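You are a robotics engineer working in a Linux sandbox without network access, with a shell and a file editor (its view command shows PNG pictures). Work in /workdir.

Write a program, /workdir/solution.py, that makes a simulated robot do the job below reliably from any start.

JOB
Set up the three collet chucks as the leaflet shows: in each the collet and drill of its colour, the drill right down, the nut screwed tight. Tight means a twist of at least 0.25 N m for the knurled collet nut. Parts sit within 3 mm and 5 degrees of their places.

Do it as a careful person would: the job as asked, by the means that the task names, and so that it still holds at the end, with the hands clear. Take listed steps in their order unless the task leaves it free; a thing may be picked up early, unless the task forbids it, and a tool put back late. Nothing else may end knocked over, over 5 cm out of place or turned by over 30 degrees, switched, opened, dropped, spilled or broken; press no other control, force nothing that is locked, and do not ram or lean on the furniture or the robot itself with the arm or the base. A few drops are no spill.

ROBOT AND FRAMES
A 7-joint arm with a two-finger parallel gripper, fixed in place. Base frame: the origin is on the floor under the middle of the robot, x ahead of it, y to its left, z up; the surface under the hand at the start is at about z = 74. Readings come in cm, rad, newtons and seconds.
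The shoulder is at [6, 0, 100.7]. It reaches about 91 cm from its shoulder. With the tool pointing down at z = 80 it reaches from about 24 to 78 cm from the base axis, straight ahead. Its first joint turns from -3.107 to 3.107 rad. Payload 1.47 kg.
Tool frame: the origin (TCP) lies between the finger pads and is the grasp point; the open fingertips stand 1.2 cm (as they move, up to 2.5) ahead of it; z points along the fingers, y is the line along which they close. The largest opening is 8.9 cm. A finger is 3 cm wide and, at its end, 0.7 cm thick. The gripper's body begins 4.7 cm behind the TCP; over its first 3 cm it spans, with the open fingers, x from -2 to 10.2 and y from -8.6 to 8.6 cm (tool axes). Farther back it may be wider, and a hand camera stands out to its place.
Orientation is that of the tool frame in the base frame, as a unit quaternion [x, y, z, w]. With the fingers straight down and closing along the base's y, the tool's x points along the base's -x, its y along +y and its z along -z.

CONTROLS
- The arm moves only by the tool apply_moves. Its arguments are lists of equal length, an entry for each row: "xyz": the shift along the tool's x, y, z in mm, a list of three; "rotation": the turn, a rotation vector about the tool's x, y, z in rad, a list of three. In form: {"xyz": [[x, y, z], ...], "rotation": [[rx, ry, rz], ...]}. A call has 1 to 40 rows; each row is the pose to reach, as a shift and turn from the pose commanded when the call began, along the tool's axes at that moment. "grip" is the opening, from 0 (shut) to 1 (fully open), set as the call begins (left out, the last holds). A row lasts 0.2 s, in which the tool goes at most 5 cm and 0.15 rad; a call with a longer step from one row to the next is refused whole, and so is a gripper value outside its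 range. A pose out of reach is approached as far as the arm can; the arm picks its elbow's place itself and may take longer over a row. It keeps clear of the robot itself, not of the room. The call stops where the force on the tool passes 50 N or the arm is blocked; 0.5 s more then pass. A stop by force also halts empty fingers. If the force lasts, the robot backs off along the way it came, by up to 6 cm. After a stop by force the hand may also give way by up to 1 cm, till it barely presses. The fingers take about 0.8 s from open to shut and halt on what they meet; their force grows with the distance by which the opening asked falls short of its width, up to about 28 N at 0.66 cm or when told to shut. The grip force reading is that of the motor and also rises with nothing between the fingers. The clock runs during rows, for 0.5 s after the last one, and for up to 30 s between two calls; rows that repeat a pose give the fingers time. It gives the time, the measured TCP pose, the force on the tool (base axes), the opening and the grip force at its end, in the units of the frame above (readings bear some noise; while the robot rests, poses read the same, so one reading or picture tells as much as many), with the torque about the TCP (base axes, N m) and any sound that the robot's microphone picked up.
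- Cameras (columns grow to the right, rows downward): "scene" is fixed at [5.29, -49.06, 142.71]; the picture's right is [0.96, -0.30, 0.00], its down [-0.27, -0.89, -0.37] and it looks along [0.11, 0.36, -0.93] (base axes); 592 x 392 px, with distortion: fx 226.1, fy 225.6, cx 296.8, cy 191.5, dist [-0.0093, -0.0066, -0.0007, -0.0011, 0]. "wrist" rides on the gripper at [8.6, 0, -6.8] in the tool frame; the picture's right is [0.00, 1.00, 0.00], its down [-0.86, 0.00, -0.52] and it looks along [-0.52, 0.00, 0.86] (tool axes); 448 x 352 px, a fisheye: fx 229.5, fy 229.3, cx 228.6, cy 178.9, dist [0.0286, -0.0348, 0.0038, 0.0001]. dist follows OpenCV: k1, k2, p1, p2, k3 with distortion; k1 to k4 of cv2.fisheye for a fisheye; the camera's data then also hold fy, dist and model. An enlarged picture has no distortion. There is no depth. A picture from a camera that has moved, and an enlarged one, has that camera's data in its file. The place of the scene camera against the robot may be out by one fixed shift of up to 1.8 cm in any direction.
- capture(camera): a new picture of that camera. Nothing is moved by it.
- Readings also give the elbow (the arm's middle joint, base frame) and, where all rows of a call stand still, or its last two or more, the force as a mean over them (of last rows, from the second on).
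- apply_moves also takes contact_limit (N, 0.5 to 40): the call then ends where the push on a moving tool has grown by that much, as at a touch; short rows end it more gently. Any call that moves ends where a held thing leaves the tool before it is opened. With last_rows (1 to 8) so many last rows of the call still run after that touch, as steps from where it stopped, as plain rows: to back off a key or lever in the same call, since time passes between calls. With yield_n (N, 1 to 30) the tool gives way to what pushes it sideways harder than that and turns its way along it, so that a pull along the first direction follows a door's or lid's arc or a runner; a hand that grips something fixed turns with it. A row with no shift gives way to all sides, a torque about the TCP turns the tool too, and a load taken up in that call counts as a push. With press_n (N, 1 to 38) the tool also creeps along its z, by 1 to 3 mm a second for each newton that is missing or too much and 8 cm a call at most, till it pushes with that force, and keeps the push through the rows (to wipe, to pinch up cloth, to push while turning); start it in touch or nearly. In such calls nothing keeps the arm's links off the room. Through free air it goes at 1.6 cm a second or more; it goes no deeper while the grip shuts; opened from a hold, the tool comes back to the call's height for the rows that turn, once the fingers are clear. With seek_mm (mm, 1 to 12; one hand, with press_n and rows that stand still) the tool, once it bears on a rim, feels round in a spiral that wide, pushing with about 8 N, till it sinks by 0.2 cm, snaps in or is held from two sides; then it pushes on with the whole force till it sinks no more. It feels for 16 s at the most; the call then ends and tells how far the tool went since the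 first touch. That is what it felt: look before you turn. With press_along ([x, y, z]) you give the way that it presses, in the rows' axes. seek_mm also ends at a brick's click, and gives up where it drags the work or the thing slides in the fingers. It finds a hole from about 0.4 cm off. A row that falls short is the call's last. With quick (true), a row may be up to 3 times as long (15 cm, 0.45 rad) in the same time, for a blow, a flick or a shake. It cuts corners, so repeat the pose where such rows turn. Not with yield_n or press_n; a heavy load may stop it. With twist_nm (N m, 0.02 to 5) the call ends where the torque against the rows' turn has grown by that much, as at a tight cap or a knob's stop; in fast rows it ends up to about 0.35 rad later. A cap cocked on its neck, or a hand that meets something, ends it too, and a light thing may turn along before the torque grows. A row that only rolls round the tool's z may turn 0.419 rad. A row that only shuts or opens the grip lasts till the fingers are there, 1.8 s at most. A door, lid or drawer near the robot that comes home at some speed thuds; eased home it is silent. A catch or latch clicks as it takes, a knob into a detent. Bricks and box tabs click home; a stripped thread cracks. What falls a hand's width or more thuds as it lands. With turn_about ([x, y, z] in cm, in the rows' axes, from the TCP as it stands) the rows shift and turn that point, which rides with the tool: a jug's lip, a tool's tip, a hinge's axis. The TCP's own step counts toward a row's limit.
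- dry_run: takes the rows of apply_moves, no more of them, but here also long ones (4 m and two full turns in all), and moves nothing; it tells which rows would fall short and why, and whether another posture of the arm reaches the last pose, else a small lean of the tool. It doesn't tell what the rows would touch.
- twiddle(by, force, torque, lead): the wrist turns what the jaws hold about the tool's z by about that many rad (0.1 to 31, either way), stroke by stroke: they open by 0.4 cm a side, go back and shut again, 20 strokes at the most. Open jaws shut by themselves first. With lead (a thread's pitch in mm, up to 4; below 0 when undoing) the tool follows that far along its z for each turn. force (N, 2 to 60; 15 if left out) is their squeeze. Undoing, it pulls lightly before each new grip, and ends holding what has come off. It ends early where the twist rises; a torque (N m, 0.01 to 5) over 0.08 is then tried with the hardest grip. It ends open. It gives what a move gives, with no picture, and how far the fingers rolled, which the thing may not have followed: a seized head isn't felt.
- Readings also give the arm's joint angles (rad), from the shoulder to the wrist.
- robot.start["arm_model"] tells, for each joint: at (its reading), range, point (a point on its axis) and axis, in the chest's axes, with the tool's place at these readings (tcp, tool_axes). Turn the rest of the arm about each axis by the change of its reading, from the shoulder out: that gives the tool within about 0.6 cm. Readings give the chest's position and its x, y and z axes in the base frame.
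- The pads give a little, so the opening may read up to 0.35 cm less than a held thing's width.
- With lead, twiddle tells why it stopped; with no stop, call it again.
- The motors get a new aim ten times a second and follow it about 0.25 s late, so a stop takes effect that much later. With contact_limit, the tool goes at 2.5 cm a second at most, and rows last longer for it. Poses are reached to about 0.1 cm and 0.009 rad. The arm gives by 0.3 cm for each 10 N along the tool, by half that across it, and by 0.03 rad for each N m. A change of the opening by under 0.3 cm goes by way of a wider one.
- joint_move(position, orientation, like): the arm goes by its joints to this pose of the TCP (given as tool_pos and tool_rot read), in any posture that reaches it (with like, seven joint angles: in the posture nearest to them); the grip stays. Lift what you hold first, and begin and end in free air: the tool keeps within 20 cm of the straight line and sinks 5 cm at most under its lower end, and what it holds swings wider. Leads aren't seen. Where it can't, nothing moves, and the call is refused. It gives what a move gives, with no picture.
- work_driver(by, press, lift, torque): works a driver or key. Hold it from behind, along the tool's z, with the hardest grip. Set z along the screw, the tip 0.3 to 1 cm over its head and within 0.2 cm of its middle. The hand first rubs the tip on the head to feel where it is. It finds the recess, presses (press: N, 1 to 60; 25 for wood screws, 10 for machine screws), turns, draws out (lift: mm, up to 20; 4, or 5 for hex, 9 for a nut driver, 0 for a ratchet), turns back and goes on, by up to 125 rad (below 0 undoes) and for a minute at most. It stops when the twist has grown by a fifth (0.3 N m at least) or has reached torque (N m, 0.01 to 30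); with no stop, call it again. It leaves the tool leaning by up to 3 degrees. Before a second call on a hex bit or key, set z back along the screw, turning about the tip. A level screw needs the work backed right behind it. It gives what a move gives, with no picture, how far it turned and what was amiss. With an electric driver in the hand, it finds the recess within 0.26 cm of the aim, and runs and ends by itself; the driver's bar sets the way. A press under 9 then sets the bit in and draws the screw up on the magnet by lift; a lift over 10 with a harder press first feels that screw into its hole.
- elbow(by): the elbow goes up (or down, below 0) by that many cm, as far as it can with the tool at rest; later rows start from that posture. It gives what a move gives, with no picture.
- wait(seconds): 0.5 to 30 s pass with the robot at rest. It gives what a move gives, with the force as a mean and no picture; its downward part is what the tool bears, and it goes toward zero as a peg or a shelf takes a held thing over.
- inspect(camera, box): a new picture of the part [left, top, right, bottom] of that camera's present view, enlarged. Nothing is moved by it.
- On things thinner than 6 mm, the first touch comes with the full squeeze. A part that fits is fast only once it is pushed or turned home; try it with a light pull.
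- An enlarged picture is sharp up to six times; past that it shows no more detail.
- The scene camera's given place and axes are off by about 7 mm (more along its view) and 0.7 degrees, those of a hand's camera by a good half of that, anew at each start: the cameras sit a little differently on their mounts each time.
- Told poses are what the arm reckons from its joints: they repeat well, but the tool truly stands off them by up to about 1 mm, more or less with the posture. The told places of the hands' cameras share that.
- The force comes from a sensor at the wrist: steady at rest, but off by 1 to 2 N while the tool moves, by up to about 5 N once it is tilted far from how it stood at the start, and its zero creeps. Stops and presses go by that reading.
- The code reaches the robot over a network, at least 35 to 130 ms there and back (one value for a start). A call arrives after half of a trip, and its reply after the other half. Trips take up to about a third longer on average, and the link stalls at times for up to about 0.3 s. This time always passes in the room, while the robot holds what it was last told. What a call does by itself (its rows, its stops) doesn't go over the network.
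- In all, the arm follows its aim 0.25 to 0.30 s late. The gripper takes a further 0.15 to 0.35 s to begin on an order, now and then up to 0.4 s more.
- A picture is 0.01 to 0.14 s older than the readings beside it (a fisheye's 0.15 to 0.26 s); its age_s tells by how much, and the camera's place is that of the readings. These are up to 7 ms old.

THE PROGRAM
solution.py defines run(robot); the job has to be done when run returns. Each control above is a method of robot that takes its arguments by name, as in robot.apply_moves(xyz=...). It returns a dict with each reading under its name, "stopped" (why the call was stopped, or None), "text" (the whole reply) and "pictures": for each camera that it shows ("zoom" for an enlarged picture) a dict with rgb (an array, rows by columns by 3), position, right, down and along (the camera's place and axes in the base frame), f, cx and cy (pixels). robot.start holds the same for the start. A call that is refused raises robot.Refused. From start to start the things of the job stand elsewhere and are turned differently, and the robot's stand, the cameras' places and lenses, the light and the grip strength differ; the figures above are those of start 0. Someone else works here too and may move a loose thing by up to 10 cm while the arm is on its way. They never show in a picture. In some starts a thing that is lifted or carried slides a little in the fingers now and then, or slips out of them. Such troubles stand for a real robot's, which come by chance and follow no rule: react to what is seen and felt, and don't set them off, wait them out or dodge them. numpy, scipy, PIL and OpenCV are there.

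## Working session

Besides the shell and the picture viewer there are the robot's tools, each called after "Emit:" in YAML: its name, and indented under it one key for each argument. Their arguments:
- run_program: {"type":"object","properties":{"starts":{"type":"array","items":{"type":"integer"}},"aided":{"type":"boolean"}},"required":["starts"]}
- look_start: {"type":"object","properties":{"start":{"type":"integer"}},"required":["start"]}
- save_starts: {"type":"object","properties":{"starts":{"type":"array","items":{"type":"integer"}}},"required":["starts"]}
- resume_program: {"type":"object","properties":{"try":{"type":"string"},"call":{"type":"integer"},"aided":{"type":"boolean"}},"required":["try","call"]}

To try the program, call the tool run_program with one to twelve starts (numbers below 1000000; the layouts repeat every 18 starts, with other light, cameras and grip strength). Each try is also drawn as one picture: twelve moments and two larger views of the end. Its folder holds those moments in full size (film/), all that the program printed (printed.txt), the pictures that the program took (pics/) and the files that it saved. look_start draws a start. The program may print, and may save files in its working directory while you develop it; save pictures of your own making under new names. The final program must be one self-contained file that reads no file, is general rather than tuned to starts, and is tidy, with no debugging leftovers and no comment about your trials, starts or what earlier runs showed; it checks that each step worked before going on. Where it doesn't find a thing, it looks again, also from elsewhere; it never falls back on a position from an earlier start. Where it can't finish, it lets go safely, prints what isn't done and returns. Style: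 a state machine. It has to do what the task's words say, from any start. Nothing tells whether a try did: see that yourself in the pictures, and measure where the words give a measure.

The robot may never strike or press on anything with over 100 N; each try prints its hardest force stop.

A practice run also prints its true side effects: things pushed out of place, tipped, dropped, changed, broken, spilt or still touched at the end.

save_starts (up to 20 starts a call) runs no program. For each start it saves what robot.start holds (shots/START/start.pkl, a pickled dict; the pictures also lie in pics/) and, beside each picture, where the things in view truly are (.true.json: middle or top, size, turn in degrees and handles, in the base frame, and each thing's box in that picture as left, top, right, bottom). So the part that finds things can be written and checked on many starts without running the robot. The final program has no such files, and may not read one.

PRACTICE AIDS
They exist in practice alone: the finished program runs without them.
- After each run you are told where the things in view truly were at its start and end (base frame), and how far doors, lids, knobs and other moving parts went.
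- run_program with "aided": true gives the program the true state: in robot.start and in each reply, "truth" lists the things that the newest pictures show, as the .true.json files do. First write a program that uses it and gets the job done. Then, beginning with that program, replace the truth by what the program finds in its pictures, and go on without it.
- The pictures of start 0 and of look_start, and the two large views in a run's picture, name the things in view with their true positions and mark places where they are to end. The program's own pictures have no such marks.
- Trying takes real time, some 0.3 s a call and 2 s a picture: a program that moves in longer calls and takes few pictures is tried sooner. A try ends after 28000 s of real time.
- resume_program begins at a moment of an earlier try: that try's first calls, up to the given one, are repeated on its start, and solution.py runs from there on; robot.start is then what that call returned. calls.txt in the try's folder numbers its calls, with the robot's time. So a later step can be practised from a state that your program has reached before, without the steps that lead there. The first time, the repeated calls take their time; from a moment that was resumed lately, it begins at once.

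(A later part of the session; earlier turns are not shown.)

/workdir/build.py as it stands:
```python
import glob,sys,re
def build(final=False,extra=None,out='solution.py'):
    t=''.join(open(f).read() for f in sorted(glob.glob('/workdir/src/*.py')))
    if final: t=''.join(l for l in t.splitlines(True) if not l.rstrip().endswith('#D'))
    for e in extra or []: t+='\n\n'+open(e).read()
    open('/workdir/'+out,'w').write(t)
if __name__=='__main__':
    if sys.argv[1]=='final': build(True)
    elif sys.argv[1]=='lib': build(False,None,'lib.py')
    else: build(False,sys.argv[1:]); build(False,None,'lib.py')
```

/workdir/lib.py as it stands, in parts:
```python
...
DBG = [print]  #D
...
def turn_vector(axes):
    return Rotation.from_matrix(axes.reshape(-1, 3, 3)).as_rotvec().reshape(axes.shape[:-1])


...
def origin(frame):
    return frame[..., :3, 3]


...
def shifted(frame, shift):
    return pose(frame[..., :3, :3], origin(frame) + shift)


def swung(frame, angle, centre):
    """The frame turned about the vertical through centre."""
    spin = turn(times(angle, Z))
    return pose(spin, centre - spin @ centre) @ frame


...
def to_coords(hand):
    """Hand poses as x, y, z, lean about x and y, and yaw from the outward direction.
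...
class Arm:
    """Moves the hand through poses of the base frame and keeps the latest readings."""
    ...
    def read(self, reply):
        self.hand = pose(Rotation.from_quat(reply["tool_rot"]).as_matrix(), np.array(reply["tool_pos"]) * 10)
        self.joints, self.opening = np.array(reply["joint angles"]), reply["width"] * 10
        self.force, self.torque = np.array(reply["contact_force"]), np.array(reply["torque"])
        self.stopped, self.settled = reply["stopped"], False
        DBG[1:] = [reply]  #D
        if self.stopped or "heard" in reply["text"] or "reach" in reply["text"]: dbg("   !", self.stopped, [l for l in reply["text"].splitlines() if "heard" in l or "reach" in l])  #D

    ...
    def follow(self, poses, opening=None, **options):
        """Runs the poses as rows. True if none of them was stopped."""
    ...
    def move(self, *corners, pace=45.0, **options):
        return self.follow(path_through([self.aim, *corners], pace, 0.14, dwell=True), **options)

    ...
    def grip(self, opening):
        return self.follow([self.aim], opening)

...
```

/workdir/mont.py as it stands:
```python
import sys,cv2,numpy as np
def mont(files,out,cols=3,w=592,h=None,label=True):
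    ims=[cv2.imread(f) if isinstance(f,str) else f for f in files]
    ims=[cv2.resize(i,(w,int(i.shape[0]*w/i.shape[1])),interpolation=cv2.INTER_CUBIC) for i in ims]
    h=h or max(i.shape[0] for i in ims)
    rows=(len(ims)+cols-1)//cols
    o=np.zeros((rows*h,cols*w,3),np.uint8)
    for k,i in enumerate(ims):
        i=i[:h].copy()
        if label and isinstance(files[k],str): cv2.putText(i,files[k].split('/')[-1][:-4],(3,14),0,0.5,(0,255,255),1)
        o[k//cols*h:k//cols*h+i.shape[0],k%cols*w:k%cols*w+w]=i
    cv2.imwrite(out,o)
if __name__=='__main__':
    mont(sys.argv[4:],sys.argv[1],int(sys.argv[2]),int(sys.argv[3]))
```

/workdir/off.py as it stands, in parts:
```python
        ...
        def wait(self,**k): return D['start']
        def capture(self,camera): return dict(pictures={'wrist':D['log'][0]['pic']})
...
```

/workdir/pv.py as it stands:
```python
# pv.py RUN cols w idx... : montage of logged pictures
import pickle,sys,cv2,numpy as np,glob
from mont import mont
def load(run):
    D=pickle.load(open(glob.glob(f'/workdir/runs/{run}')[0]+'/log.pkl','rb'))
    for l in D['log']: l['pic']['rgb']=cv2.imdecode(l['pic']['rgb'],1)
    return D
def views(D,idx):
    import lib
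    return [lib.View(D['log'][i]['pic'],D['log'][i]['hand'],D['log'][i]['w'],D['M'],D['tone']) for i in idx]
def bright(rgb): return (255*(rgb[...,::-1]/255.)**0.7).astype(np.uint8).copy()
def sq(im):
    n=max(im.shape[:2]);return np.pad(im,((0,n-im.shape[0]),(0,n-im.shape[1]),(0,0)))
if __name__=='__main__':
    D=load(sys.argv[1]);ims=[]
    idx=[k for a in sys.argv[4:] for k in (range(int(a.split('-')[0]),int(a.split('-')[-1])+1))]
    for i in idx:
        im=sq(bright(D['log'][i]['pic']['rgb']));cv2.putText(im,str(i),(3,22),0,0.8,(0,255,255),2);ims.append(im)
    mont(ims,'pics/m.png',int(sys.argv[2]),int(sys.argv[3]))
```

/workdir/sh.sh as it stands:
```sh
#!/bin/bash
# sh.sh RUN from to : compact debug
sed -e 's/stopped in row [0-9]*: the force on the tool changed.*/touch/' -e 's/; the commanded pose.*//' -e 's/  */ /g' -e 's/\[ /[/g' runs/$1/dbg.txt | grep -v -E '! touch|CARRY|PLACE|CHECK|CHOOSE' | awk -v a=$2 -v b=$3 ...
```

Emit:
run_program:
  starts: [0,1,4,8,9,16]

```text
start 0: the program ran to its end; ended at 741 s after 561 calls; force stops 0; side effects: none; picture: runs/019_start0/film.png
truly, at the start (base frame, cm): red-banded collet middle [36.6, -42.4, 76.0], turned 51.0 degrees; red-banded drill middle [7.9, -71.7, 79.3], turned -116.0 degrees; yellow-banded collet middle [50.7, -38.7, 76.0], turned 19.0 degrees; yellow-banded drill middle [12.8, -61.9, 79.9], turned -116.0 degrees; blue-banded collet middle [34.4, -47.5, 76.0], turned -54.0 degrees; blue-banded drill middle [10.3, -66.8, 80.4], turned -116.0 degrees; knurled collet nut middle [46.9, -61.2, 75.4], turned 89.0 degrees; knurled collet nut middle [51.3, -48.7, 75.4], turned 22.0 degrees; knurled collet nut middle [64.5, -35.3, 75.4], turned -102.0 degrees
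truly, at the end (base frame, cm): red-banded collet middle [38.8, -54.6, 83.2], turned 48.0 degrees; red-banded drill middle [38.8, -54.6, 85.9], turned -90.0 degrees; yellow-banded collet middle [33.2, -60.1, 83.2], turned 0.0 degrees; yellow-banded drill middle [33.2, -60.1, 86.5], turned -101.0 degrees; blue-banded collet middle [27.7, -65.6, 83.2], turned -74.0 degrees; blue-banded drill middle [10.3, -66.7, 80.4], turned -116.0 degrees; knurled collet nut middle [46.9, -61.2, 75.4], turned 89.0 degrees; knurled collet nut middle [51.3, -48.7, 75.4], turned 22.0 degrees; knurled collet nut middle [64.5, -35.3, 75.4], turned -102.0 degrees; leaflet middle [56.4, -81.2, 87.3], turned -147.0 degrees; drill stand middle [10.3, -66.7, 75.6], turned -116.0 degrees
EXC GiveUp("the drill won't go into the yellow chuck")

start 1: the program ran to its end; ended at 931 s after 514 calls; force stops 0; side effects: none; picture: runs/019_start1/film.png
truly, at the start (base frame, cm): red-banded collet middle [56.0, 13.5, 76.0], turned -154.0 degrees; red-banded drill middle [59.5, -49.4, 79.3], turned -55.0 degrees; yellow-banded collet middle [64.4, 16.1, 76.0], turned -160.0 degrees; yellow-banded drill middle [53.2, -40.4, 79.9], turned -55.0 degrees; blue-banded collet middle [59.4, 0.8, 76.0], turned -96.0 degrees; blue-banded drill middle [56.3, -44.9, 80.4], turned -55.0 degrees; knurled collet nut middle [73.2, -0.6, 75.4], turned -140.0 degrees; knurled collet nut middle [73.2, 8.7, 75.4], turned 16.0 degrees; knurled collet nut middle [63.5, 24.5, 75.4], turned -117.0 degrees; drill stand middle [56.3, -44.9, 75.6], turned -55.0 degrees
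truly, at the end (base frame, cm): red-banded collet middle [61.0, -11.2, 83.2], turned -171.0 degrees; red-banded drill middle [61.0, -11.2, 85.9], turned -21.0 degrees; yellow-banded drill middle [61.0, -19.0, 86.5], turned -125.0 degrees; blue-banded collet middle [61.0, -26.8, 83.2], turned -115.0 degrees; blue-banded drill middle [60.9, -26.8, 87.0], turned -116.0 degrees; knurled collet nut middle [61.0, -11.2, 84.3], turned -163.0 degrees; knurled collet nut middle [61.0, -19.0, 84.3], turned -27.0 degrees; knurled collet nut middle [61.0, -26.8, 84.3], turned 179.0 degrees; drill stand middle [56.3, -44.8, 75.6], turned -55.0 degrees

start 4: the program ran to its end; ended at 1587 s after 924 calls; force stops 0; side effects: none; picture: runs/019_start4/film.png
truly, at the start (base frame, cm): red-banded collet middle [29.8, -38.8, 76.0], turned -71.0 degrees; red-banded drill middle [-2.4, -79.2, 79.3], turned -149.0 degrees; yellow-banded collet middle [48.2, -28.1, 76.0], turned -139.0 degrees; yellow-banded drill middle [7.0, -73.6, 79.9], turned -149.0 degrees; blue-banded collet middle [35.8, -34.7, 76.0], turned 125.0 degrees; blue-banded drill middle [2.3, -76.4, 80.4], turned -149.0 degrees; knurled collet nut middle [45.4, -35.7, 75.4], turned -87.0 degrees; knurled collet nut middle [53.7, -42.4, 75.4], turned -99.0 degrees; knurled collet nut middle [59.1, -26.7, 75.4], turned -155.0 degrees
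truly, at the end (base frame, cm): red-banded drill middle [35.2, -51.1, 85.9], turned -111.0 degrees; yellow-banded drill middle [29.7, -56.6, 86.5], turned -169.0 degrees; blue-banded collet middle [24.2, -62.1, 83.2], turned 107.0 degrees; blue-banded drill middle [24.2, -62.1, 87.0], turned -120.0 degrees; knurled collet nut middle [35.2, -51.1, 84.3], turned -134.0 degrees; knurled collet nut middle [29.7, -56.6, 84.3], turned 143.0 degrees; leaflet middle [57.2, -72.6, 87.3], turned -123.0 degrees
EXC GiveUp("the hand can't get at the nut")

start 8: the program ran to its end; ended at 825 s after 403 calls; force stops 0; side effects: none; picture: runs/019_start8/film.png
truly, at the start (base frame, cm): red-banded collet middle [61.4, 23.2, 76.0], turned 13.0 degrees; red-banded drill middle [72.9, -39.8, 79.3], turned -61.0 degrees; yellow-banded collet middle [43.9, 13.4, 76.0], turned -125.0 degrees; yellow-banded drill middle [67.5, -30.2, 79.9], turned -61.0 degrees; blue-banded collet middle [51.3, 4.6, 76.0], turned -142.0 degrees; blue-banded drill middle [70.2, -35.0, 80.4], turned -61.0 degrees; knurled collet nut middle [65.2, 10.2, 75.4], turned 88.0 degrees; knurled collet nut middle [78.5, 9.3, 75.4], turned -105.0 degrees; knurled collet nut middle [70.8, 19.1, 75.4], turned 118.0 degrees
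truly, at the end (base frame, cm): red-banded collet middle [61.0, -1.2, 83.2], turned -11.0 degrees; red-banded drill middle [61.0, -1.2, 85.9], turned -27.0 degrees; yellow-banded collet middle [61.0, -9.0, 83.2], turned -138.0 degrees; yellow-banded drill middle [61.0, -9.0, 86.5], turned 111.0 degrees; blue-banded collet middle [61.0, -16.8, 83.2], turned -163.0 degrees; blue-banded drill middle [61.1, -16.8, 87.0], turned -52.0 degrees; knurled collet nut middle [61.0, -1.2, 84.3], turned 58.0 degrees; knurled collet nut middle [61.0, -9.0, 84.3], turned -140.0 degrees; knurled collet nut middle [61.0, -16.8, 84.3], turned 65.0 degrees

start 9: the program ran to its end; ended at 809 s after 397 calls; force stops 0; side effects: none; picture: runs/019_start9/film.png
truly, at the start (base frame, cm): red-banded collet middle [48.1, 13.9, 76.0], turned -173.0 degrees; red-banded drill middle [53.1, -56.5, 79.3], turned -79.0 degrees; yellow-banded collet middle [60.7, 25.4, 76.0], turned -79.0 degrees; yellow-banded drill middle [51.0, -45.6, 79.9], turned -79.0 degrees; blue-banded collet middle [52.7, 1.4, 76.0], turned 18.0 degrees; blue-banded drill middle [52.0, -51.1, 80.4], turned -79.0 degrees; knurled collet nut middle [66.8, 3.2, 75.4], turned 34.0 degrees; knurled collet nut middle [77.8, 10.1, 75.4], turned 143.0 degrees; knurled collet nut middle [83.4, 20.0, 75.4], turned 174.0 degrees; leaflet middle [79.1, -28.2, 87.3], turned -102.0 degrees
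truly, at the end (base frame, cm): red-banded drill middle [61.0, -11.2, 85.9], turned -47.0 degrees; yellow-banded collet middle [61.0, -19.0, 83.2], turned -123.0 degrees; yellow-banded drill middle [61.0, -19.0, 86.5], turned -176.0 degrees; blue-banded collet middle [61.0, -26.8, 83.2], turned 0.0 degrees; blue-banded drill middle [61.0, -26.8, 87.0], turned -53.0 degrees; knurled collet nut middle [61.0, -11.2, 84.3], turned 0.0 degrees; knurled collet nut middle [61.0, -19.0, 84.4], turned 54.0 degrees; knurled collet nut middle [83.4, 20.0, 75.4], turned 174.0 degrees; leaflet middle [79.1, -28.2, 87.3], turned -102.0 degrees; drill stand middle [52.0, -51.0, 75.6], turned -79.0 degrees
EXC GiveUp("the nut of the yellow chuck doesn't come tight")

start 16: the program ran to its end; ended at 277 s after 209 calls; force stops 0; side effects: none; picture: runs/019_start16/film.png
truly, at the start (base frame, cm): red-banded collet middle [43.7, 1.5, 76.0], turned -138.0 degrees; red-banded drill middle [56.3, -49.8, 79.3], turned -93.0 degrees; yellow-banded collet middle [39.2, 8.6, 76.0], turned -4.0 degrees; yellow-banded drill middle [56.9, -38.8, 79.9], turned -93.0 degrees; blue-banded collet middle [53.0, 0.7, 76.0], turned -164.0 degrees; blue-banded drill middle [56.6, -44.3, 80.4], turned -93.0 degrees; knurled collet nut middle [61.3, 5.4, 75.4], turned -72.0 degrees; knurled collet nut middle [74.8, 12.7, 75.4], turned 15.0 degrees; knurled collet nut middle [67.8, 23.3, 75.4], turned 117.0 degrees
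truly, at the end (base frame, cm): red-banded collet middle [61.0, -11.2, 83.2], turned 111.0 degrees; red-banded drill middle [56.3, -49.8, 79.3], turned -93.0 degrees; yellow-banded collet middle [61.0, -19.0, 83.2], turned -38.0 degrees; yellow-banded drill middle [56.9, -38.8, 79.9], turned -93.0 degrees; blue-banded collet middle [61.0, -26.8, 83.2], turned 164.0 degrees; blue-banded drill middle [56.6, -44.3, 80.4], turned -93.0 degrees; knurled collet nut middle [61.3, 5.4, 75.4], turned -72.0 degrees; knurled collet nut middle [74.8, 12.7, 75.4], turned 15.0 degrees; knurled collet nut middle [67.8, 23.3, 75.4], turned 117.0 degrees; drill stand middle [56.6, -44.3, 75.6], turned -93.0 degrees; leaflet middle [87.5, -18.8, 87.3], turned -77.0 degrees
EXC GiveUp("the hand can't get at the red drill")
```

```bash
cd /workdir; for s in 0 1 4 8 9 16; do echo "== $s $(tail -1 runs/019_start$s/dbg.txt) lost $(grep -c LOST runs/019_start$s/dbg.txt) left $(grep -c 'left the tool' runs/019_start$s/dbg.txt)"; done; ./sh.sh 019_start0 30 50 | head -12; echo; ./sh.sh 019_start16 40 70 | head -9; echo;  ./sh.sh 019_start9 640 810 | tail -14; echo; grep -h "turned.*\[0\. " runs/019_start[148]/dbg.txt | cut -c1-130
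```

```text
== 0  740.8 p179 real 473 cpu 57 lost 0 left 0
== 1  931.3 p97 real 635 cpu 48 lost 3 left 3
== 4 1587.1 p257 real 1244 cpu 114 lost 5 left 2
== 8  824.8 p68 real 581 cpu 38 lost 0 left 0
== 9  809.0 p71 real 629 cpu 40 lost 0 left 0
== 16  276.7 p62 real 206 cpu 46 lost 1 left 1
 38.6 p11 cal 18 0.17 [332.9 -600.6 740.2] [-0.4 -3.3 2.5]
 38.6 p11 leaflet [512. -731. 740.] -2.56 0.90
 38.6 p11 stand [105. -668. 740.] 1.12 0.65
 38.6 p11 SURVEY 
 38.6 p11 examine [105. -668. 810.]
 45.5 p13 fit red drill [79.5 -717.5 746.2] [0. 0.01 1. ] q 0.66
 45.5 p13 fit yellow drill [127.8 -617.8 746.2] [0. -0.01 1. ] q 0.69
 45.5 p13 fit blue drill [104.1 -667.7 746.2] [-0.01 -0. 1. ] q 0.72

 48.6 p15 cal 29 0.20 [609.4 -189.8 740.6] [1.2 3.7 1.5]
 48.6 p15 leaflet [779. -205. 741.] -1.36 0.88
 48.6 p15 stand [561. -435. 741.] 1.47 0.61
 48.6 p15 SURVEY 
 48.6 p15 examine [561. -435. 811.]
 57.5 p17 fit red drill [563. -497.4 840.6] [0.01 -0. -1. ] q 0.60
 57.5 p17 fit yellow drill [568.8 -387.7 746.6] [0. 0. 1.] q 0.66
 57.5 p17 fit blue drill [565.8 -442.2 746.6] [0. -0. 1.] q 0.68

 657.4 p71 turned 16.0 [-16. -2.5 11.5] -0.02 [] 45.2
 669.2 p71 turned 17.6 [-17.5 -3.9 11.1] -0.02 [] 45.2
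 680.8 p71 turned 19.2 [-18.9 -3.6 15.1] -0.01 [] 45.2
 692.4 p71 turned 20.8 [-19.9 -2.8 14.6] 0.00 [] 45.2
 704.4 p71 turned 22.4 [-10.3 -5.6 -8.5] -0.00 [] 45.2
 716.3 p71 turned 24.0 [-18.5 -2.7 4.4] -0.01 [] 45.2
 728.3 p71 turned 25.6 [-17.9 -2.5 0.9] -0.02 [] 45.2
 740.1 p71 turned 27.2 [-17.1 -1.7 2.1] -0.03 [0.] 45.2
 759.9 p71 turned 28.6 [-16.4 -4.4 0.2] 0.00 [] 45.2
 770.6 p71 turned 30.2 [-18.3 -4. 1.5] 0.00 [] 45.2
 782.5 p71 turned 31.8 [-18.1 -3.7 1.1] -0.03 [0.] 45.2
 802.4 p71 turned 33.2 [-18.2 -5.5 0.8] -0.03 [0. 0.02 0.09 0.03 0.06 0.11 0.1 0.1 0.09 0.08 0.04 0.09 0.1 0.12 0.13] 45.2
 809.0 p71 Traceback (most recent call last):
 809.0 p71 real 629 cpu 40

 544.9 p91   turned 19.2 [-2.   1.5  0.6] -0.01 [0.   0.41] 45.1
 746.8 p94   turned 19.5 [-3.5 -1.2  4.9] 0.02 [0.   0.45] 45.1
 923.3 p97   turned 19.4 [ 3.3 -0.5 -0.1] 0.03 [0.   0.37] 45.1
 888.2 p157   turned 19.2 [-2.   1.4 -1.1] 0.00 [0.   0.37] 46.0
1340.3 p203   turned 19.2 [-4.7  3.1 10.6] -0.03 [0.   0.18 0.35] 46.0
 467.8 p62   turned 19.3 [-3.   3.6  0.1] 0.02 [0.   0.45] 45.1
 658.0 p65   turned 19.3 [-4.1 -2.5 14.2] -0.02 [0.   0.26 0.33 0.47] 45.1
 818.5 p68   turned 19.4 [-5.2 -2.   1.5] -0.04 [0.   0.27 0.58] 45.1
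```

```bash
cd /workdir && ./sh.sh 019_start4 100 1600 125 | grep -v -E "turned|torque grew|confirm.*q 0.[6-9]|pregrasp.*q 0.[6-9]|gripped|SURVEY|q 0.[0-2]" | head -120
```

```text
 107.5 p27 fit nut [537.1 -423.7 741. ] [-0. -0. 1.] q 0.88
 107.5 p27 examine [451. -352. 744.]
 111.6 p29 fit nut [454.3 -357. 741. ] [-0. -0. 1.] q 0.86
 111.6 p29 examine [356. -347. 762.]
 119.0 p31 fit blue collet [358.1 -347.1 741. ] [0. -0. 1.] q 0.84
 119.0 p31 examine [479. -281. 762.]
 125.5 p33 fit yellow collet [482.4 -281.1 741. ] [-0. -0. 1.] q 0.83
 125.5 p33 plan False 14 0 4.4 grip [0. 0. 52.] pick [-0. 0. -1.39] place [0. 0. -1.39] 3
 125.5 p33 GRASP red collet
 140.0 p35 inhand [0.4 -0.1 -0.4] [-0.005 0.001 0. ] q 0.88
 143.5 p35 down [0.2 -0.5 -0.4] [-0.3 0.4 0.1] 26.0
 148.5 p36 plan False 14 0 4.4 grip [0. 0. 52.] pick [0. -0. -1.41] place [0. 0. -1.53] 3
 148.5 p36 GRASP yellow collet
 163.2 p38 inhand [0.9 0.1 0.1] [-0.012 0.001 0. ] q 0.86
 166.6 p38 down [-0.3 0.1 -0.5] [-0.9 0.1 0.4] 26.0
 172.2 p39 plan False 14 0 4.4 grip [0. 0. 52.] pick [0. 0. -1.54] place [0. 0. -1.42] 3
 172.2 p39 GRASP blue collet
 188.0 p41 inhand [-0.1 0. -0.5] [-0.005 0. 0. ] q 0.87
 191.5 p41 down [-0.4 -0.1 0.3] [-0.8 -0.7 0.8] 25.2
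 197.3 p42 plan False 14 0 2.8 grip [-8. 0. 90.] pick [-0.49 -0.19 0.41] place [-0.26 -0.45 0.45] 4
 197.3 p42 GRASP red drill
 214.6 p44 inhand [-1.5 0. -0. ] [-0. -0. -0.] q 0.43
 218.9 p44 down [0. 0.1 -1.5] [0.2 0.1 2.1] 8.0
 225.1 p45 plan False 14 0 1.7 grip [-5. 0. 99.] pick [-0.26 -0.08 0.23] place [-0.19 -0.19 0.3 ] 3
 225.1 p45 GRASP yellow drill
 241.2 p47 inhand [-0.7 0.1 -0.1] [0.002 -0. 0.001] q 0.73
 245.6 p47 down [0.3 -0.3 -0.9] [-0.6 1. 3.5] 10.1
 251.6 p48 plan False 14 0 2.2 grip [-8. 0. 111.] pick [-0.47 -0.25 0.47] place [-0.37 -0.37 0.42] 3
 251.6 p48 GRASP blue drill
 257.6 p49 pregrasp [-0.4 0.4 -0. ] q 0.31
 257.6 p49 LOST 25.6
 287.5 p56 examine [479. -348. 744.]
 294.5 p58 examine [501. -391. 900.]
 301.1 p60 examine [73. -781. 744.]
 326.9 p66 examine [17. -805. 744.]
 334.0 p68 fit blue drill [23.3 -764.6 747. ] [-0. 0. 1.] q 0.78
 334.0 p68 plan False 14 0 2.1 grip [-8. 0. 111.] pick [-0.43 -0.31 0.6 ] place [-0.26 -0.45 0.68] 3
 334.0 p68 GRASP blue drill
 340.6 p69 pregrasp [-0.1 -0.3 -0. ] q 0.33
 340.6 p69 LOST 25.6
 370.2 p76 examine [501. -390. 897.]
 377.5 p78 examine [480. -348. 744.]
 383.6 p80 examine [491. -370. 822.]
 405.8 p86 examine [508. -932. 744.]
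 405.8 p86 examine [477. -917. 756.]
 405.8 p86 examine [446. -903. 768.]
 405.8 p86 examine [415. -888. 780.]
 405.8 p86 examine [384. -873. 792.]
 410.7 p87 examine [353. -859. 804.]
 413.8 p88 examine [322. -844. 816.]
 417.1 p89 examine [61. -722. 915.]
 428.3 p91 fit blue drill [24.1 -763.7 747. ] [0. -0. 1.] q 0.73
 428.3 p91 plan False 14 0 2.1 grip [-8. 0. 111.] pick [-0.41 -0.32 0.65] place [-0.26 -0.45 0.68] 3
 428.3 p91 GRASP blue drill
 434.1 p92 pregrasp [-0.9 -1.3 -0. ] q 0.31
 434.1 p92 LOST 26.0
 464.1 p99 examine [683. -495. 747.]
 471.9 p101 examine [609. -513. 792.]
 478.3 p103 examine [649. -503. 768.]
 484.7 p105 examine [58. -790. 744.]
 514.5 p111 examine [697. -589. 744.]
 519.7 p112 examine [682. -558. 759.]
 529.9 p114 examine [667. -528. 774.]
 542.1 p116 examine [568. -329. 873.]
 545.4 p118 examine [530. -250. 912.]
 549.0 p120 examine [1. -815. 783.]
 561.6 p122 fit blue drill [23.7 -764. 747. ] [-0. 0. 1.] q 0.79
 566.8 p122 plan False 14 0 2.2 grip [-8. 0. 111.] pick [-0.4 0.34 -0.75] place [-0.51 0.14 -0.64] 3
 566.8 p122 GRASP blue drill
 571.4 p123 pregrasp [-1.1 -0.2 0. ] q 0.46
 580.6 p124 inhand [-0.3 0.5 -0. ] [0.001 -0.002 0. ] q 0.65
 585.0 p124 down [-0.2 -0.3 -0. ] [-0.9 -1. 3. ] 12.0
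 591.3 p125 plan False 14 0 2.9 grip [0. 0. 30.] pick [0. -0. -0.99] place [0. 0. -0.86] 3
 591.3 p125 GRASP nut
 608.0 p126 ! stopped in row 11: the held thing left the tool
 608.0 p126 LOST 0.0
 609.6 p126 ! None ['heard: thud']
 630.9 p132 examine [516. -941. 744.]
 630.9 p132 examine [725. -481. 753.]
 642.9 p134 examine [484. -924. 762.]
 642.9 p134 examine [452. -906. 780.]
 642.9 p134 examine [420. -888. 798.]
 642.9 p134 examine [695. -496. 780.]
 654.4 p136 examine [388. -871. 816.]
 654.4 p136 examine [356. -853. 834.]
 659.7 p137 examine [324. -835. 852.]
 662.2 p138 examine [292. -818. 870.]
 684.6 p143 examine [562. -408. 744.]
 697.9 p145 examine [52. -713. 915.]
 706.3 p147 examine [249. -794. 894.]
 710.4 p148 examine [217. -777. 912.]
 720.6 p150 examine [26. -756. 791.]
 731.9 p152 examine [297. -566. 821.]
 739.0 p154 plan False 14 0 2.7 grip [0. 0. 33.] pick [0. -0. 0.92] place [0. 0. 0.97] 3
 739.0 p154 GRASP nut
 756.3 p156 inhand [0. 0.4 0.9] [0.012 0.001 0. ] q 0.89
 761.4 p156 down [0.2 0.1 -0.6] [-0.4 -1.1 -0.2] 46.0
 766.8 p157 TIGHTEN nut
 766.8 p157 stroke 24 0 2.6 [341.65 -502.65 852.92 -0.28 -0.34 0.29] [-0.02 0.44 -2.14] gap 8.8
 890.7 p157 plan False 14 0 3.8 grip [-6. 0. 31.] pick [-0.2 -0.76 0.17] place [-0.56 -0.56 0.3 ] 3
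 890.7 p157 GRASP nut
 907.9 p158 ! stopped in row 15: the held thing left the tool
 907.9 p158 LOST 0.0
 924.1 p162 examine [432. -331. 744.]
 929.7 p164 fit nut [435.2 -339.4 770. ] [0. 0. -1.] q 0.85
 929.7 p164 examine [668. -548. 744.]
 944.4 p166 fit nut [709.3 -572.7 727.8] [-0.46 -0.73 0.51] q 0.42
 944.4 p166 examine [653. -518. 780.]
 955.2 p168 fit nut [701.7 -575. 722.4] [-0.43 -0.72 0.55] q 0.39
 955.2 p168 fit nut [709. -542.5 793.5] [-0.36 -0.93 -0.11] q 0.41
 955.2 p168 examine [58. -779. 744.]
 966.2 p170 examine [-8. -819. 744.]
 975.8 p172 examine [107. -748. 765.]
 984.7 p174 examine [638. -489. 816.]
 993.5 p176 examine [624. -459. 852.]
1003.8 p178 examine [609. -429. 888.]
1010.0 p180 examine [20. -803. 780.]
1042.8 p186 examine [477. -912. 744.]
1042.8 p186 examine [448. -898. 756.]
1042.8 p186 examine [418. -885. 768.]
```

```bash
cd /workdir && ./sh.sh 019_start0 180 260 125 | head -12; echo; ./sh.sh 019_start9 480 660 125 | head -22; echo; ./sh.sh 019_start4 1340 1600 125 | grep -E "fit.*q 0.[4-9]|confirm|plan"; python3 pv.py 019_start4 6 280 49 69 123 124 44 128-131 133 134 165-168 159-161
```

```text
 180.9 p36 gripped 25.2 [0.2 0.3 -0.2] [-0.2 -0.2 -0.8]
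 184.7 p37 inhand [1.2 -0.1 -1.5] [-0.025 -0. 0. ] q 0.88
 187.9 p37 down [-0.6 -0.3 -0.3] [-1.1 0.1 -0.4] 25.2
 192.8 p38 confirm blue collet [-0. 0.4 0. ] q 0.85
 192.8 p38 plan False 14 0 1.8 grip [-3. 0. 86.] pick [-0.24 0.12 -0.57] place [-0.26 -0. -0.62] 4
 192.8 p38 GRASP red drill
 199.0 p39 pregrasp [-0.1 -0.1 -0. ] q 0.77
 203.6 p39 gripped 8.0 [0.6 -0.1 -0.3] [-0. -0.3 0.3]
 208.7 p40 inhand [-0.6 0.7 -0.3] [0.007 -0.002 0.002] q 0.57
 213.2 p40 down [0.3 -0.4 0.2] [0.3 -0.1 0.3] 8.0
 218.5 p41 confirm red drill [0.3 0.3 -0. ] q 0.72
 218.5 p41 plan False 14 0 1.0 grip [0. 0. 100.] pick [0.01 0. -1.04] place [0. 0. -1.03] 3

 488.7 p68 turned 16.8 [-3.2 2.9 -1.1] 0.02 [] 45.6
 503.0 p68 ! stopped in row 24: the torque grew by the amount asked
 503.9 p68 turned 19.1 [-3.6 0.8 -0.7] 0.00 [0. 0.35] 45.2
 506.2 p68 plan False 14 0 3.8 grip [-6. 0. 31.] pick [0.31 -0.72 0.28] place [0. -0.79 0.31] 4
 506.2 p68 GRASP nut
 513.4 p69 pregrasp [0.8 1.5 0.1] q 0.91
 518.6 p69 gripped 45.6 [0.9 -0.3 2.7] [0.6 0.6 0.7]
 524.4 p70 inhand [-0.3 0.4 -0.4] [0.003 -0.002 0.003] q 0.87
 530.4 p70 down [0.3 1.3 0.5] [0.8 0.8 -0.4] 45.2
 537.8 p71 confirm nut [0.1 -1.1 -0.1] q 0.83
 537.8 p71 TIGHTEN nut
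 537.8 p71 stroke 16 0 4.5 [600.94 -181.44 859.56 -0.23 -0.23 -0.49] [-0.23 0.24 -2.1 ] gap 3.8
 553.0 p71 turned 1.6 [-6.2 -1.4 1. ] 0.03 [] 45.2
 564.6 p71 turned 3.2 [-8. -0.6 1.4] 0.02 [] 45.2
 576.1 p71 turned 4.8 [-8.4 -1.5 2.3] 0.02 [] 45.2
 587.6 p71 turned 6.4 [-8. -1.3 5.2] 0.03 [] 45.2
 599.3 p71 turned 8.0 [-11.1 -1.4 4.8] 0.00 [] 45.2
 610.6 p71 turned 9.6 [-15.4 0. 6.9] 0.04 [] 45.2
 622.0 p71 turned 11.2 [-13.2 -1.8 7.5] 0.03 [] 45.2
 633.4 p71 turned 12.8 [-14.6 -1.5 9.5] 0.03 [] 46.0
 645.0 p71 turned 14.4 [-16.3 -2.5 9.5] -0.01 [] 45.2
 657.4 p71 turned 16.0 [-16. -2.5 11.5] -0.02 [] 45.2

1481.7 p235 fit nut [669.1 -530.3 761.7] [-0.53 -0.8 0.28] q 0.48
1587.1 p257 fit nut [720. -596.3 747.3] [0.66 0.75 -0.08] q 0.70
```

View /workdir/pics/m.png

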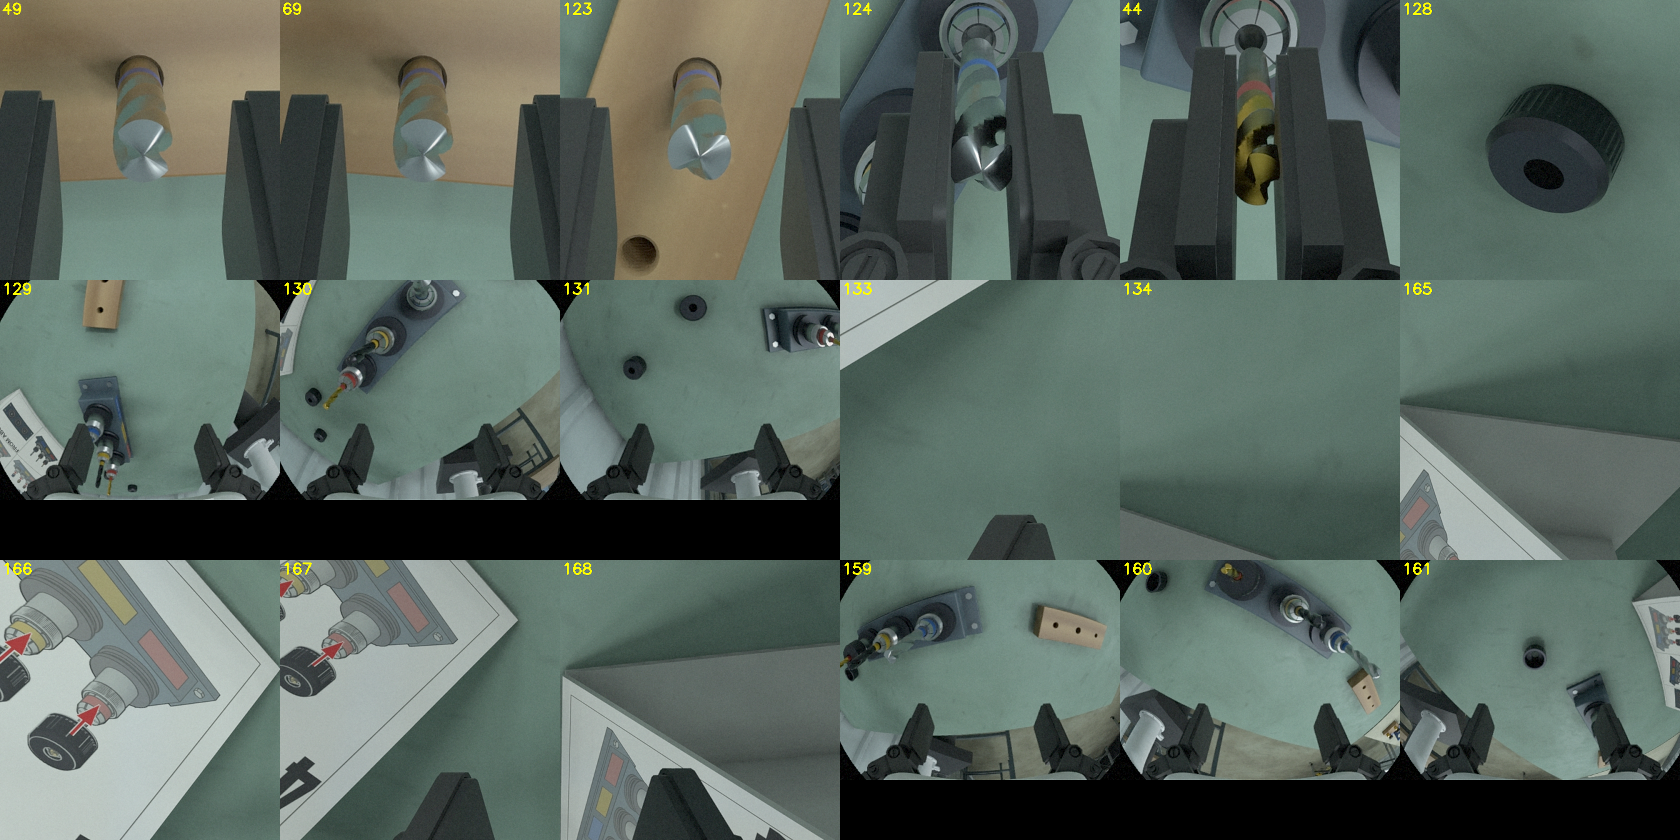

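View /workdir/runs/019_start4/film.png

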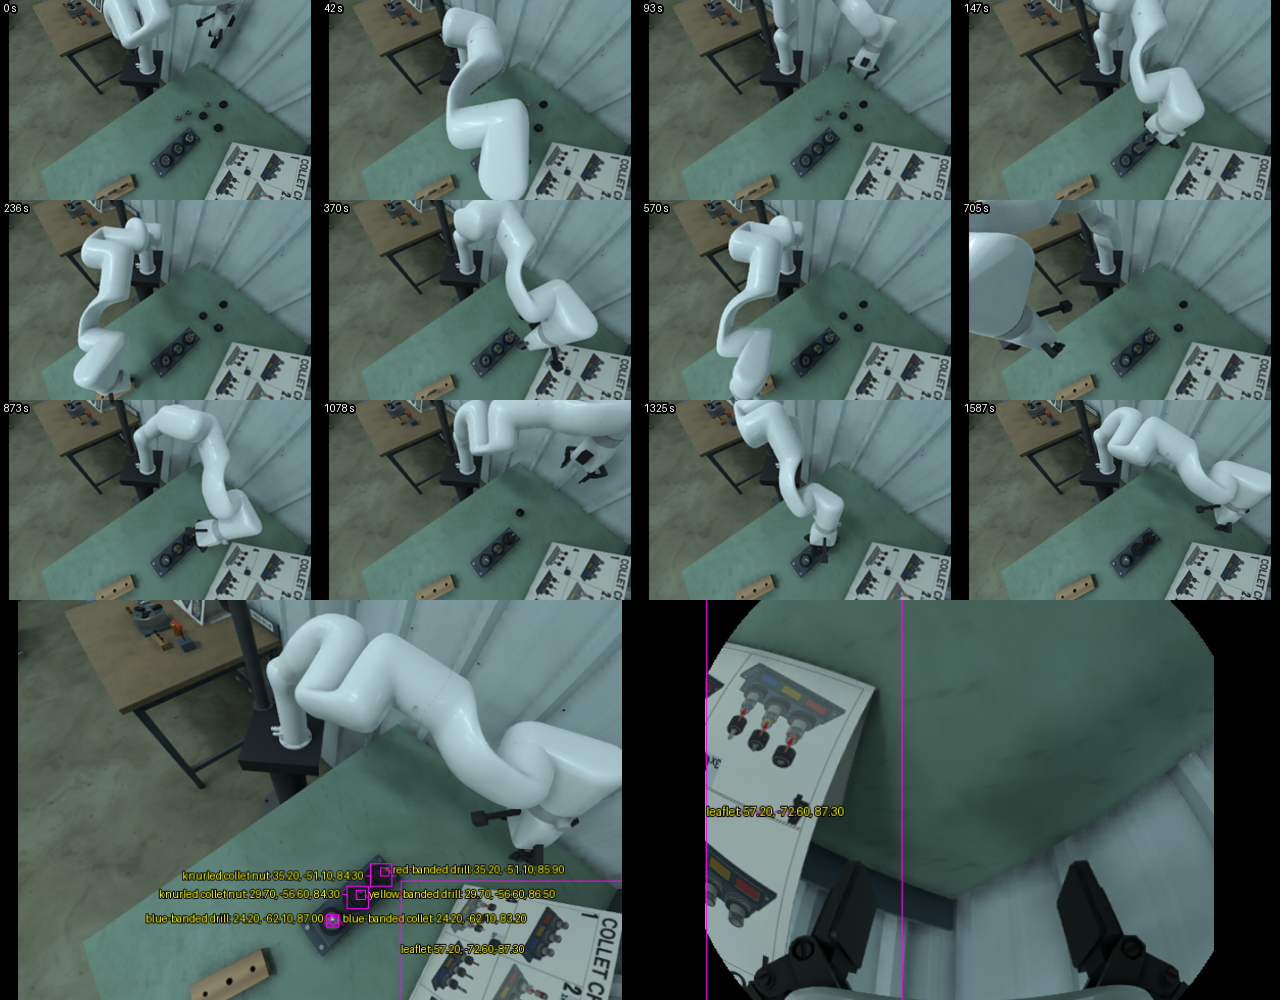

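```bash
cd /workdir && ./sh.sh 019_start0 219 420 125 | grep -v -E "examine|q 0.[0-2]" | head -14; grep -E " (60[0-9]|61[0-2])\.. s" runs/019_start4/calls.txt; grep -B3 -A1 "left the tool" runs/019_start1/dbg.txt runs/019_start16/dbg.txt | cut -c1-130 | grep -E "CARRY|left|PLACE"; grep -h -E "fit.*q 0.[5-9]" runs/019_start1/dbg.txt | tail -n +10;  grep -h -E "fit.*q 0.[5-9]" runs/019_start16/dbg.txt | tail -n +10
```

```text
 222.9 p42 pregrasp [0.5 -0.1 -0. ] q 0.77
 227.4 p42 gripped 10.0 [0.5 -0.3 0. ] [-0.3 -0.1 -0.8]
 231.3 p43 inhand [1. 0.2 4.3] [-0.098 0.002 0.005] q 0.77
 235.1 p43 down [0.1 -0.4 18.2] [0.9 0. -0.3] 10.0
 240.4 p43 ! stopped in row 2: it sank and bears again, or is held from two sides
 240.4 p43 sought [1.6 1.9 -4.9] [1.1 0.1 0.9] 10.0
 243.0 p43 ! None ['out of reach, approached as far as the arm can: row 3 (row 3: the arm is stretched; short by 2.4 cm and 0
 243.0 p43 SURVEY 
 250.1 p44 confirm blue drill [-0.7 1.2 -0. ] q 0.79
 254.2 p45 confirm nut [-0.2 0.1 -0.1] q 0.90
 257.4 p46 confirm nut [-0.4 -0.2 -0.1] q 0.88
 260.9 p47 confirm nut [-0.6 -0.2 -0.1] q 0.91
 391.2 p81 SURVEY 
 394.5 p82 confirm blue drill [1.1 -0.4 0. ] q 0.76
407 603.0 s apply_moves
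408 605.0 s apply_moves
409 608.0 s apply_moves
410 609.6 s apply_moves
411 610.5 s apply_moves
412 612.2 s apply_moves
runs/019_start1/dbg.txt- 150.8 p39 CARRY yellow collet
runs/019_start1/dbg.txt: 154.3 p39    ! stopped in row 15: the held thing left the tool; the commanded pose is now the measured on
runs/019_start1/dbg.txt- 299.1 p67 CARRY blue drill
runs/019_start1/dbg.txt: 301.1 p67    ! stopped in row 7: the held thing left the tool; the commanded pose is now the measured one
runs/019_start1/dbg.txt- 369.5 p80 CARRY nut
runs/019_start1/dbg.txt: 372.3 p80    ! stopped in row 11: the held thing left the tool; the commanded pose is now the measured on
runs/019_start16/dbg.txt- 119.1 p34 CARRY red collet
runs/019_start16/dbg.txt: 122.1 p34    ! stopped in row 10: the held thing left the tool; the commanded pose is now the measured o
 195.9 p52   fit nut [635.5 245.5 740.4] [ 0. -0.  1.] q 0.86
 202.8 p54   fit yellow collet [575.4 -75.6 785.3] [0.01 0.01 1.  ] q 0.84
 331.7 p76   fit blue drill [ 560.6 -448.2  777.7] [-0.53  0.85  0.  ] q 0.84
 400.4 p88   fit nut [730.6  -3.6 740.4] [ 0. -0.  1.] q 0.86
 177.0 p50   fit red collet [ 532.1 -197.1  753.6] [0.6 0.8 0. ] q 0.71
```

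```bash
cd /workdir && grep -E " (69[0-9]|70[0-5])\.. s" runs/019_start9/calls.txt; cat > x1.py <<'E'
def run(robot):
    np.set_printoptions(suppress=True,precision=2,linewidth=200)
    DBG[0]=lambda *a:print(*a)
    arm=Arm.__new__(Arm);arm.robot=robot;arm.read(robot.start);arm.aim,arm.doubt=arm.hand,Arm.SCATTER
    if arm.opening<10:
        for k in range(8):
            print([(t['centre'],t['tilt']) for t in robot.capture(camera='scene')['truth'] if 'nut' in t['name'] and abs(t['centre'][0]-53.7)>.2 and abs(t['centre'][0]-59.1)>.2],origin(arm.hand).round());robot.wait(seconds=0.5)
        return
    c=np.array([609.8,-190.2,0]);H=arm.aim;print(to_coords(H),arm.opening,arm.force)
    for a in np.arange(0.2,1.7,0.2):
        arm.follow(swung(H,-np.array([a-.1,a,a,a]),c));print('%.1f'%a,arm.force,arm.torque,to_coords(arm.hand)[:3])
    arm.grip(0);print(arm.force,arm.torque,to_coords(arm.hand)[:3])
    robot.capture(camera='wrist')
E
python3 build.py x1.py
```

```text
336 692.4 s apply_moves
337 694.5 s apply_moves
338 698.6 s apply_moves
339 700.6 s apply_moves
340 704.4 s apply_moves
```

Emit:
resume_program:
  try: "019_start4"
  call: 409
  aided: true

```text
start 4: the program ran to its end; ended at 618 s after 16 calls; force stops 0; side effects: none; picture: runs/020_start4/film.png
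truly, at the start (base frame, cm): red-banded collet middle [29.8, -38.8, 76.0], turned -71.0 degrees; red-banded drill middle [-2.4, -79.2, 79.3], turned -149.0 degrees; yellow-banded collet middle [48.2, -28.1, 76.0], turned -139.0 degrees; yellow-banded drill middle [7.0, -73.6, 79.9], turned -149.0 degrees; blue-banded collet middle [35.8, -34.7, 76.0], turned 125.0 degrees; blue-banded drill middle [2.3, -76.4, 80.4], turned -149.0 degrees; knurled collet nut middle [45.4, -35.7, 75.4], turned -87.0 degrees; knurled collet nut middle [53.7, -42.4, 75.4], turned -99.0 degrees; knurled collet nut middle [59.1, -26.7, 75.4], turned -155.0 degrees
truly, at the end (base frame, cm): red-banded collet middle [35.2, -51.1, 83.2], turned -74.0 degrees; red-banded drill middle [35.2, -51.1, 85.9], turned -111.0 degrees; yellow-banded collet middle [29.7, -56.6, 83.2], turned -178.0 degrees; yellow-banded drill middle [29.7, -56.6, 86.5], turned -123.0 degrees; blue-banded collet middle [24.2, -62.1, 83.2], turned 107.0 degrees; blue-banded drill middle [24.2, -62.1, 87.0], turned -120.0 degrees; knurled collet nut middle [53.7, -42.4, 75.4], turned -99.0 degrees; knurled collet nut middle [59.1, -26.7, 75.4], turned -155.0 degrees; leaflet middle [57.2, -72.6, 87.3], turned -123.0 degrees
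   ! stopped in row 11: the held thing left the tool; the commanded pose is now the measured one ['heard: thud']
[([26.1, -16.0, 76.3], 90)] [ 329. -488.  950.]
[([19.1, -2.7, 22.3], 114)] [ 329. -488.  950.]
[([21.4, -2.2, 6.0], 180)] [ 329. -488.  950.]
[([21.4, -2.2, 6.0], 180)] [ 329. -488.  950.]
[([21.4, -2.2, 6.0], 180)] [ 329. -488.  950.]
[([21.4, -2.2, 6.0], 180)] [ 329. -488.  950.]
[([21.4, -2.2, 6.0], 180)] [ 329. -488.  950.]
[([21.4, -2.2, 6.0], 180)] [ 329. -488.  950.]
```

Emit:
resume_program:
  try: "019_start9"
  call: 338
  aided: true

```text
start 9: the program ran to its end; ended at 712 s after 10 calls; force stops 0; side effects: collet nut1 is still touched; picture: runs/021_start9/film.png
truly, at the start (base frame, cm): red-banded collet middle [48.1, 13.9, 76.0], turned -173.0 degrees; red-banded drill middle [53.1, -56.5, 79.3], turned -79.0 degrees; yellow-banded collet middle [60.7, 25.4, 76.0], turned -79.0 degrees; yellow-banded drill middle [51.0, -45.6, 79.9], turned -79.0 degrees; blue-banded collet middle [52.7, 1.4, 76.0], turned 18.0 degrees; blue-banded drill middle [52.0, -51.1, 80.4], turned -79.0 degrees; knurled collet nut middle [66.8, 3.2, 75.4], turned 34.0 degrees; knurled collet nut middle [77.8, 10.1, 75.4], turned 143.0 degrees; knurled collet nut middle [83.4, 20.0, 75.4], turned 174.0 degrees; leaflet middle [79.1, -28.2, 87.3], turned -102.0 degrees
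truly, at the end (base frame, cm): red-banded drill middle [61.0, -11.2, 85.9], turned -47.0 degrees; yellow-banded collet middle [61.0, -19.0, 83.2], turned -123.0 degrees; yellow-banded drill middle [61.0, -19.0, 86.5], turned -104.0 degrees; blue-banded collet middle [61.0, -26.8, 83.2], turned 0.0 degrees; blue-banded drill middle [61.0, -26.8, 87.0], turned -53.0 degrees; knurled collet nut middle [61.0, -11.2, 84.3], turned 0.0 degrees; knurled collet nut middle [61.0, -19.0, 84.4], turned 67.0 degrees; knurled collet nut middle [83.4, 20.0, 75.4], turned 174.0 degrees; leaflet middle [79.1, -28.2, 87.3], turned -102.0 degrees; drill stand middle [52.0, -51.0, 75.6], turned -79.0 degrees
[ 602.9  -178.    852.6    -0.22   -0.24   -0.49] 55.0 [-5.  -3.3 -1.2]
0.2 [-4.5 -4.3  0. ] [ 0.01  0.05 -0.02] [ 605.9 -177.7  852.5]
0.4 [-4.5 -3.8 -0.8] [-0.01  0.   -0.01] [ 608.1 -177.1  852.4]
0.6 [-6.1 -3.8 -0.6] [ 0.02  0.03 -0.03] [ 610.8 -176.5  852.5]
0.8 [-6.2 -1.8 -1.5] [ 0.   -0.02 -0.03] [ 613.7 -176.3  852.3]
1.0 [-6.1 -0.9 -1.5] [ 0.05 -0.01 -0.01] [ 617.  -176.7  852.1]
1.2 [-3.3  0.5 -1.6] [ 0.07 -0.03 -0.03] [ 620.5 -176.5  852.5]
1.4 [-3.5  0.4 -0.3] [0.06 0.   0.01] [ 622.7 -179.1  852.6]
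1.6 [-0.8 -0.1 -0.6] [ 0.06 -0.1   0.03] [ 625.1 -181.8  853. ]
[-8.2  7.6  2.3] [-0.01 -0.09 -0.17] [ 622.4 -178.9  853. ]
```

```bash
cd /workdir && cat > x1.py <<'E'
def run(robot):
    np.set_printoptions(suppress=True,precision=1,linewidth=200)
    DBG[0]=lambda *a:print(*a)
    arm=Arm.__new__(Arm);arm.robot=robot;arm.read(robot.start);arm.aim,arm.doubt=arm.hand,Arm.SCATTER
    arm.move(shifted(arm.aim,110*Z))
    def rk(asked,d): arm.aim=asked
    arm.reckon=rk
    c=np.array([609.8,-190.2,0]);H=arm.aim;P=swung(H,-np.arange(17)*0.1,c)
    e=lambda:origin(arm.hand)-origin(arm.aim)
    for k in range(9):
        o=[]
        if k<6:arm.grip(0);o.append(e())
        arm.follow(P[1:],**(dict(twist_nm=0.2) if k<3 else {}));o.append(e())
        if k<6:arm.grip(54);o.append(e())
        arm.follow(P[::-1]);o.append(e())
        print(*o,1000*turn_vector(arm.hand[:3,:3]@arm.aim[:3,:3].T))
E
python3 build.py x1.py
```

```text
(no output)
```

Emit:
resume_program:
  try: "019_start9"
  call: 338
  aided: true

```text
start 9: the program ran to its end; ended at 792 s after 31 calls; force stops 0; side effects: none; picture: runs/022_start9/film.png
truly, at the start (base frame, cm): red-banded collet middle [48.1, 13.9, 76.0], turned -173.0 degrees; red-banded drill middle [53.1, -56.5, 79.3], turned -79.0 degrees; yellow-banded collet middle [60.7, 25.4, 76.0], turned -79.0 degrees; yellow-banded drill middle [51.0, -45.6, 79.9], turned -79.0 degrees; blue-banded collet middle [52.7, 1.4, 76.0], turned 18.0 degrees; blue-banded drill middle [52.0, -51.1, 80.4], turned -79.0 degrees; knurled collet nut middle [66.8, 3.2, 75.4], turned 34.0 degrees; knurled collet nut middle [77.8, 10.1, 75.4], turned 143.0 degrees; knurled collet nut middle [83.4, 20.0, 75.4], turned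 174.0 degrees; leaflet middle [79.1, -28.2, 87.3], turned -102.0 degrees
truly, at the end (base frame, cm): red-banded drill middle [61.0, -11.2, 85.9], turned -47.0 degrees; yellow-banded collet middle [61.0, -19.0, 83.2], turned -123.0 degrees; yellow-banded drill middle [61.0, -19.0, 86.5], turned -104.0 degrees; blue-banded collet middle [61.0, -26.8, 83.2], turned 0.0 degrees; blue-banded drill middle [61.0, -26.8, 87.0], turned -53.0 degrees; knurled collet nut middle [61.0, -11.2, 84.3], turned 0.0 degrees; knurled collet nut middle [61.0, -19.0, 84.5], turned 145.0 degrees; knurled collet nut middle [83.4, 20.0, 75.4], turned 174.0 degrees; leaflet middle [79.1, -28.2, 87.3], turned -102.0 degrees; drill stand middle [52.0, -51.0, 75.6], turned -79.0 degrees
[1.5 0.6 0.2] [2.5 1.1 0.1] [2.  0.9 0. ] [2.1 0.9 0.1] [ 5.5 -6.5 -0.4]
[ 2.   1.  -0.1] [1.7 0.9 0.9] [1.6 0.9 0.8] [1.6 1.  0.9] [ 5.5 -2.2 -2.8]
[1.7 0.9 0.9] [1.6 0.6 0.5] [2.1 0.1 0.8] [1.9 0.4 1.3] [ 4.4 -5.8  7.6]
[1.8 0.2 1.3] [1.9 1.4 1.1] [1.8 0.4 1.4] [1.6 0.3 1.3] [ 7.  -2.9 -0.6]
[1.8 0.7 1.3] [2.  0.7 1.1] [2.  0.3 1.7] [1.8 0.4 1.3] [ 7.3 -7.3 -0.1]
[1.6 0.1 1.4] [2.2 0.4 0.8] [1.8 0.4 1.3] [1.8 0.4 1.5] [ 4.1 -3.8  1. ]
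[2.4 1.2 1.1] [1.8 0.  0.8] [ 8.1 -5.4 -0.2]
[1.9 0.3 1.4] [2.1 0.3 1.4] [ 5.2 -2.1 -0.9]
[1.9 0.6 0.8] [2.3 0.4 1.1] [ 8.3 -3.1  4.1]
```

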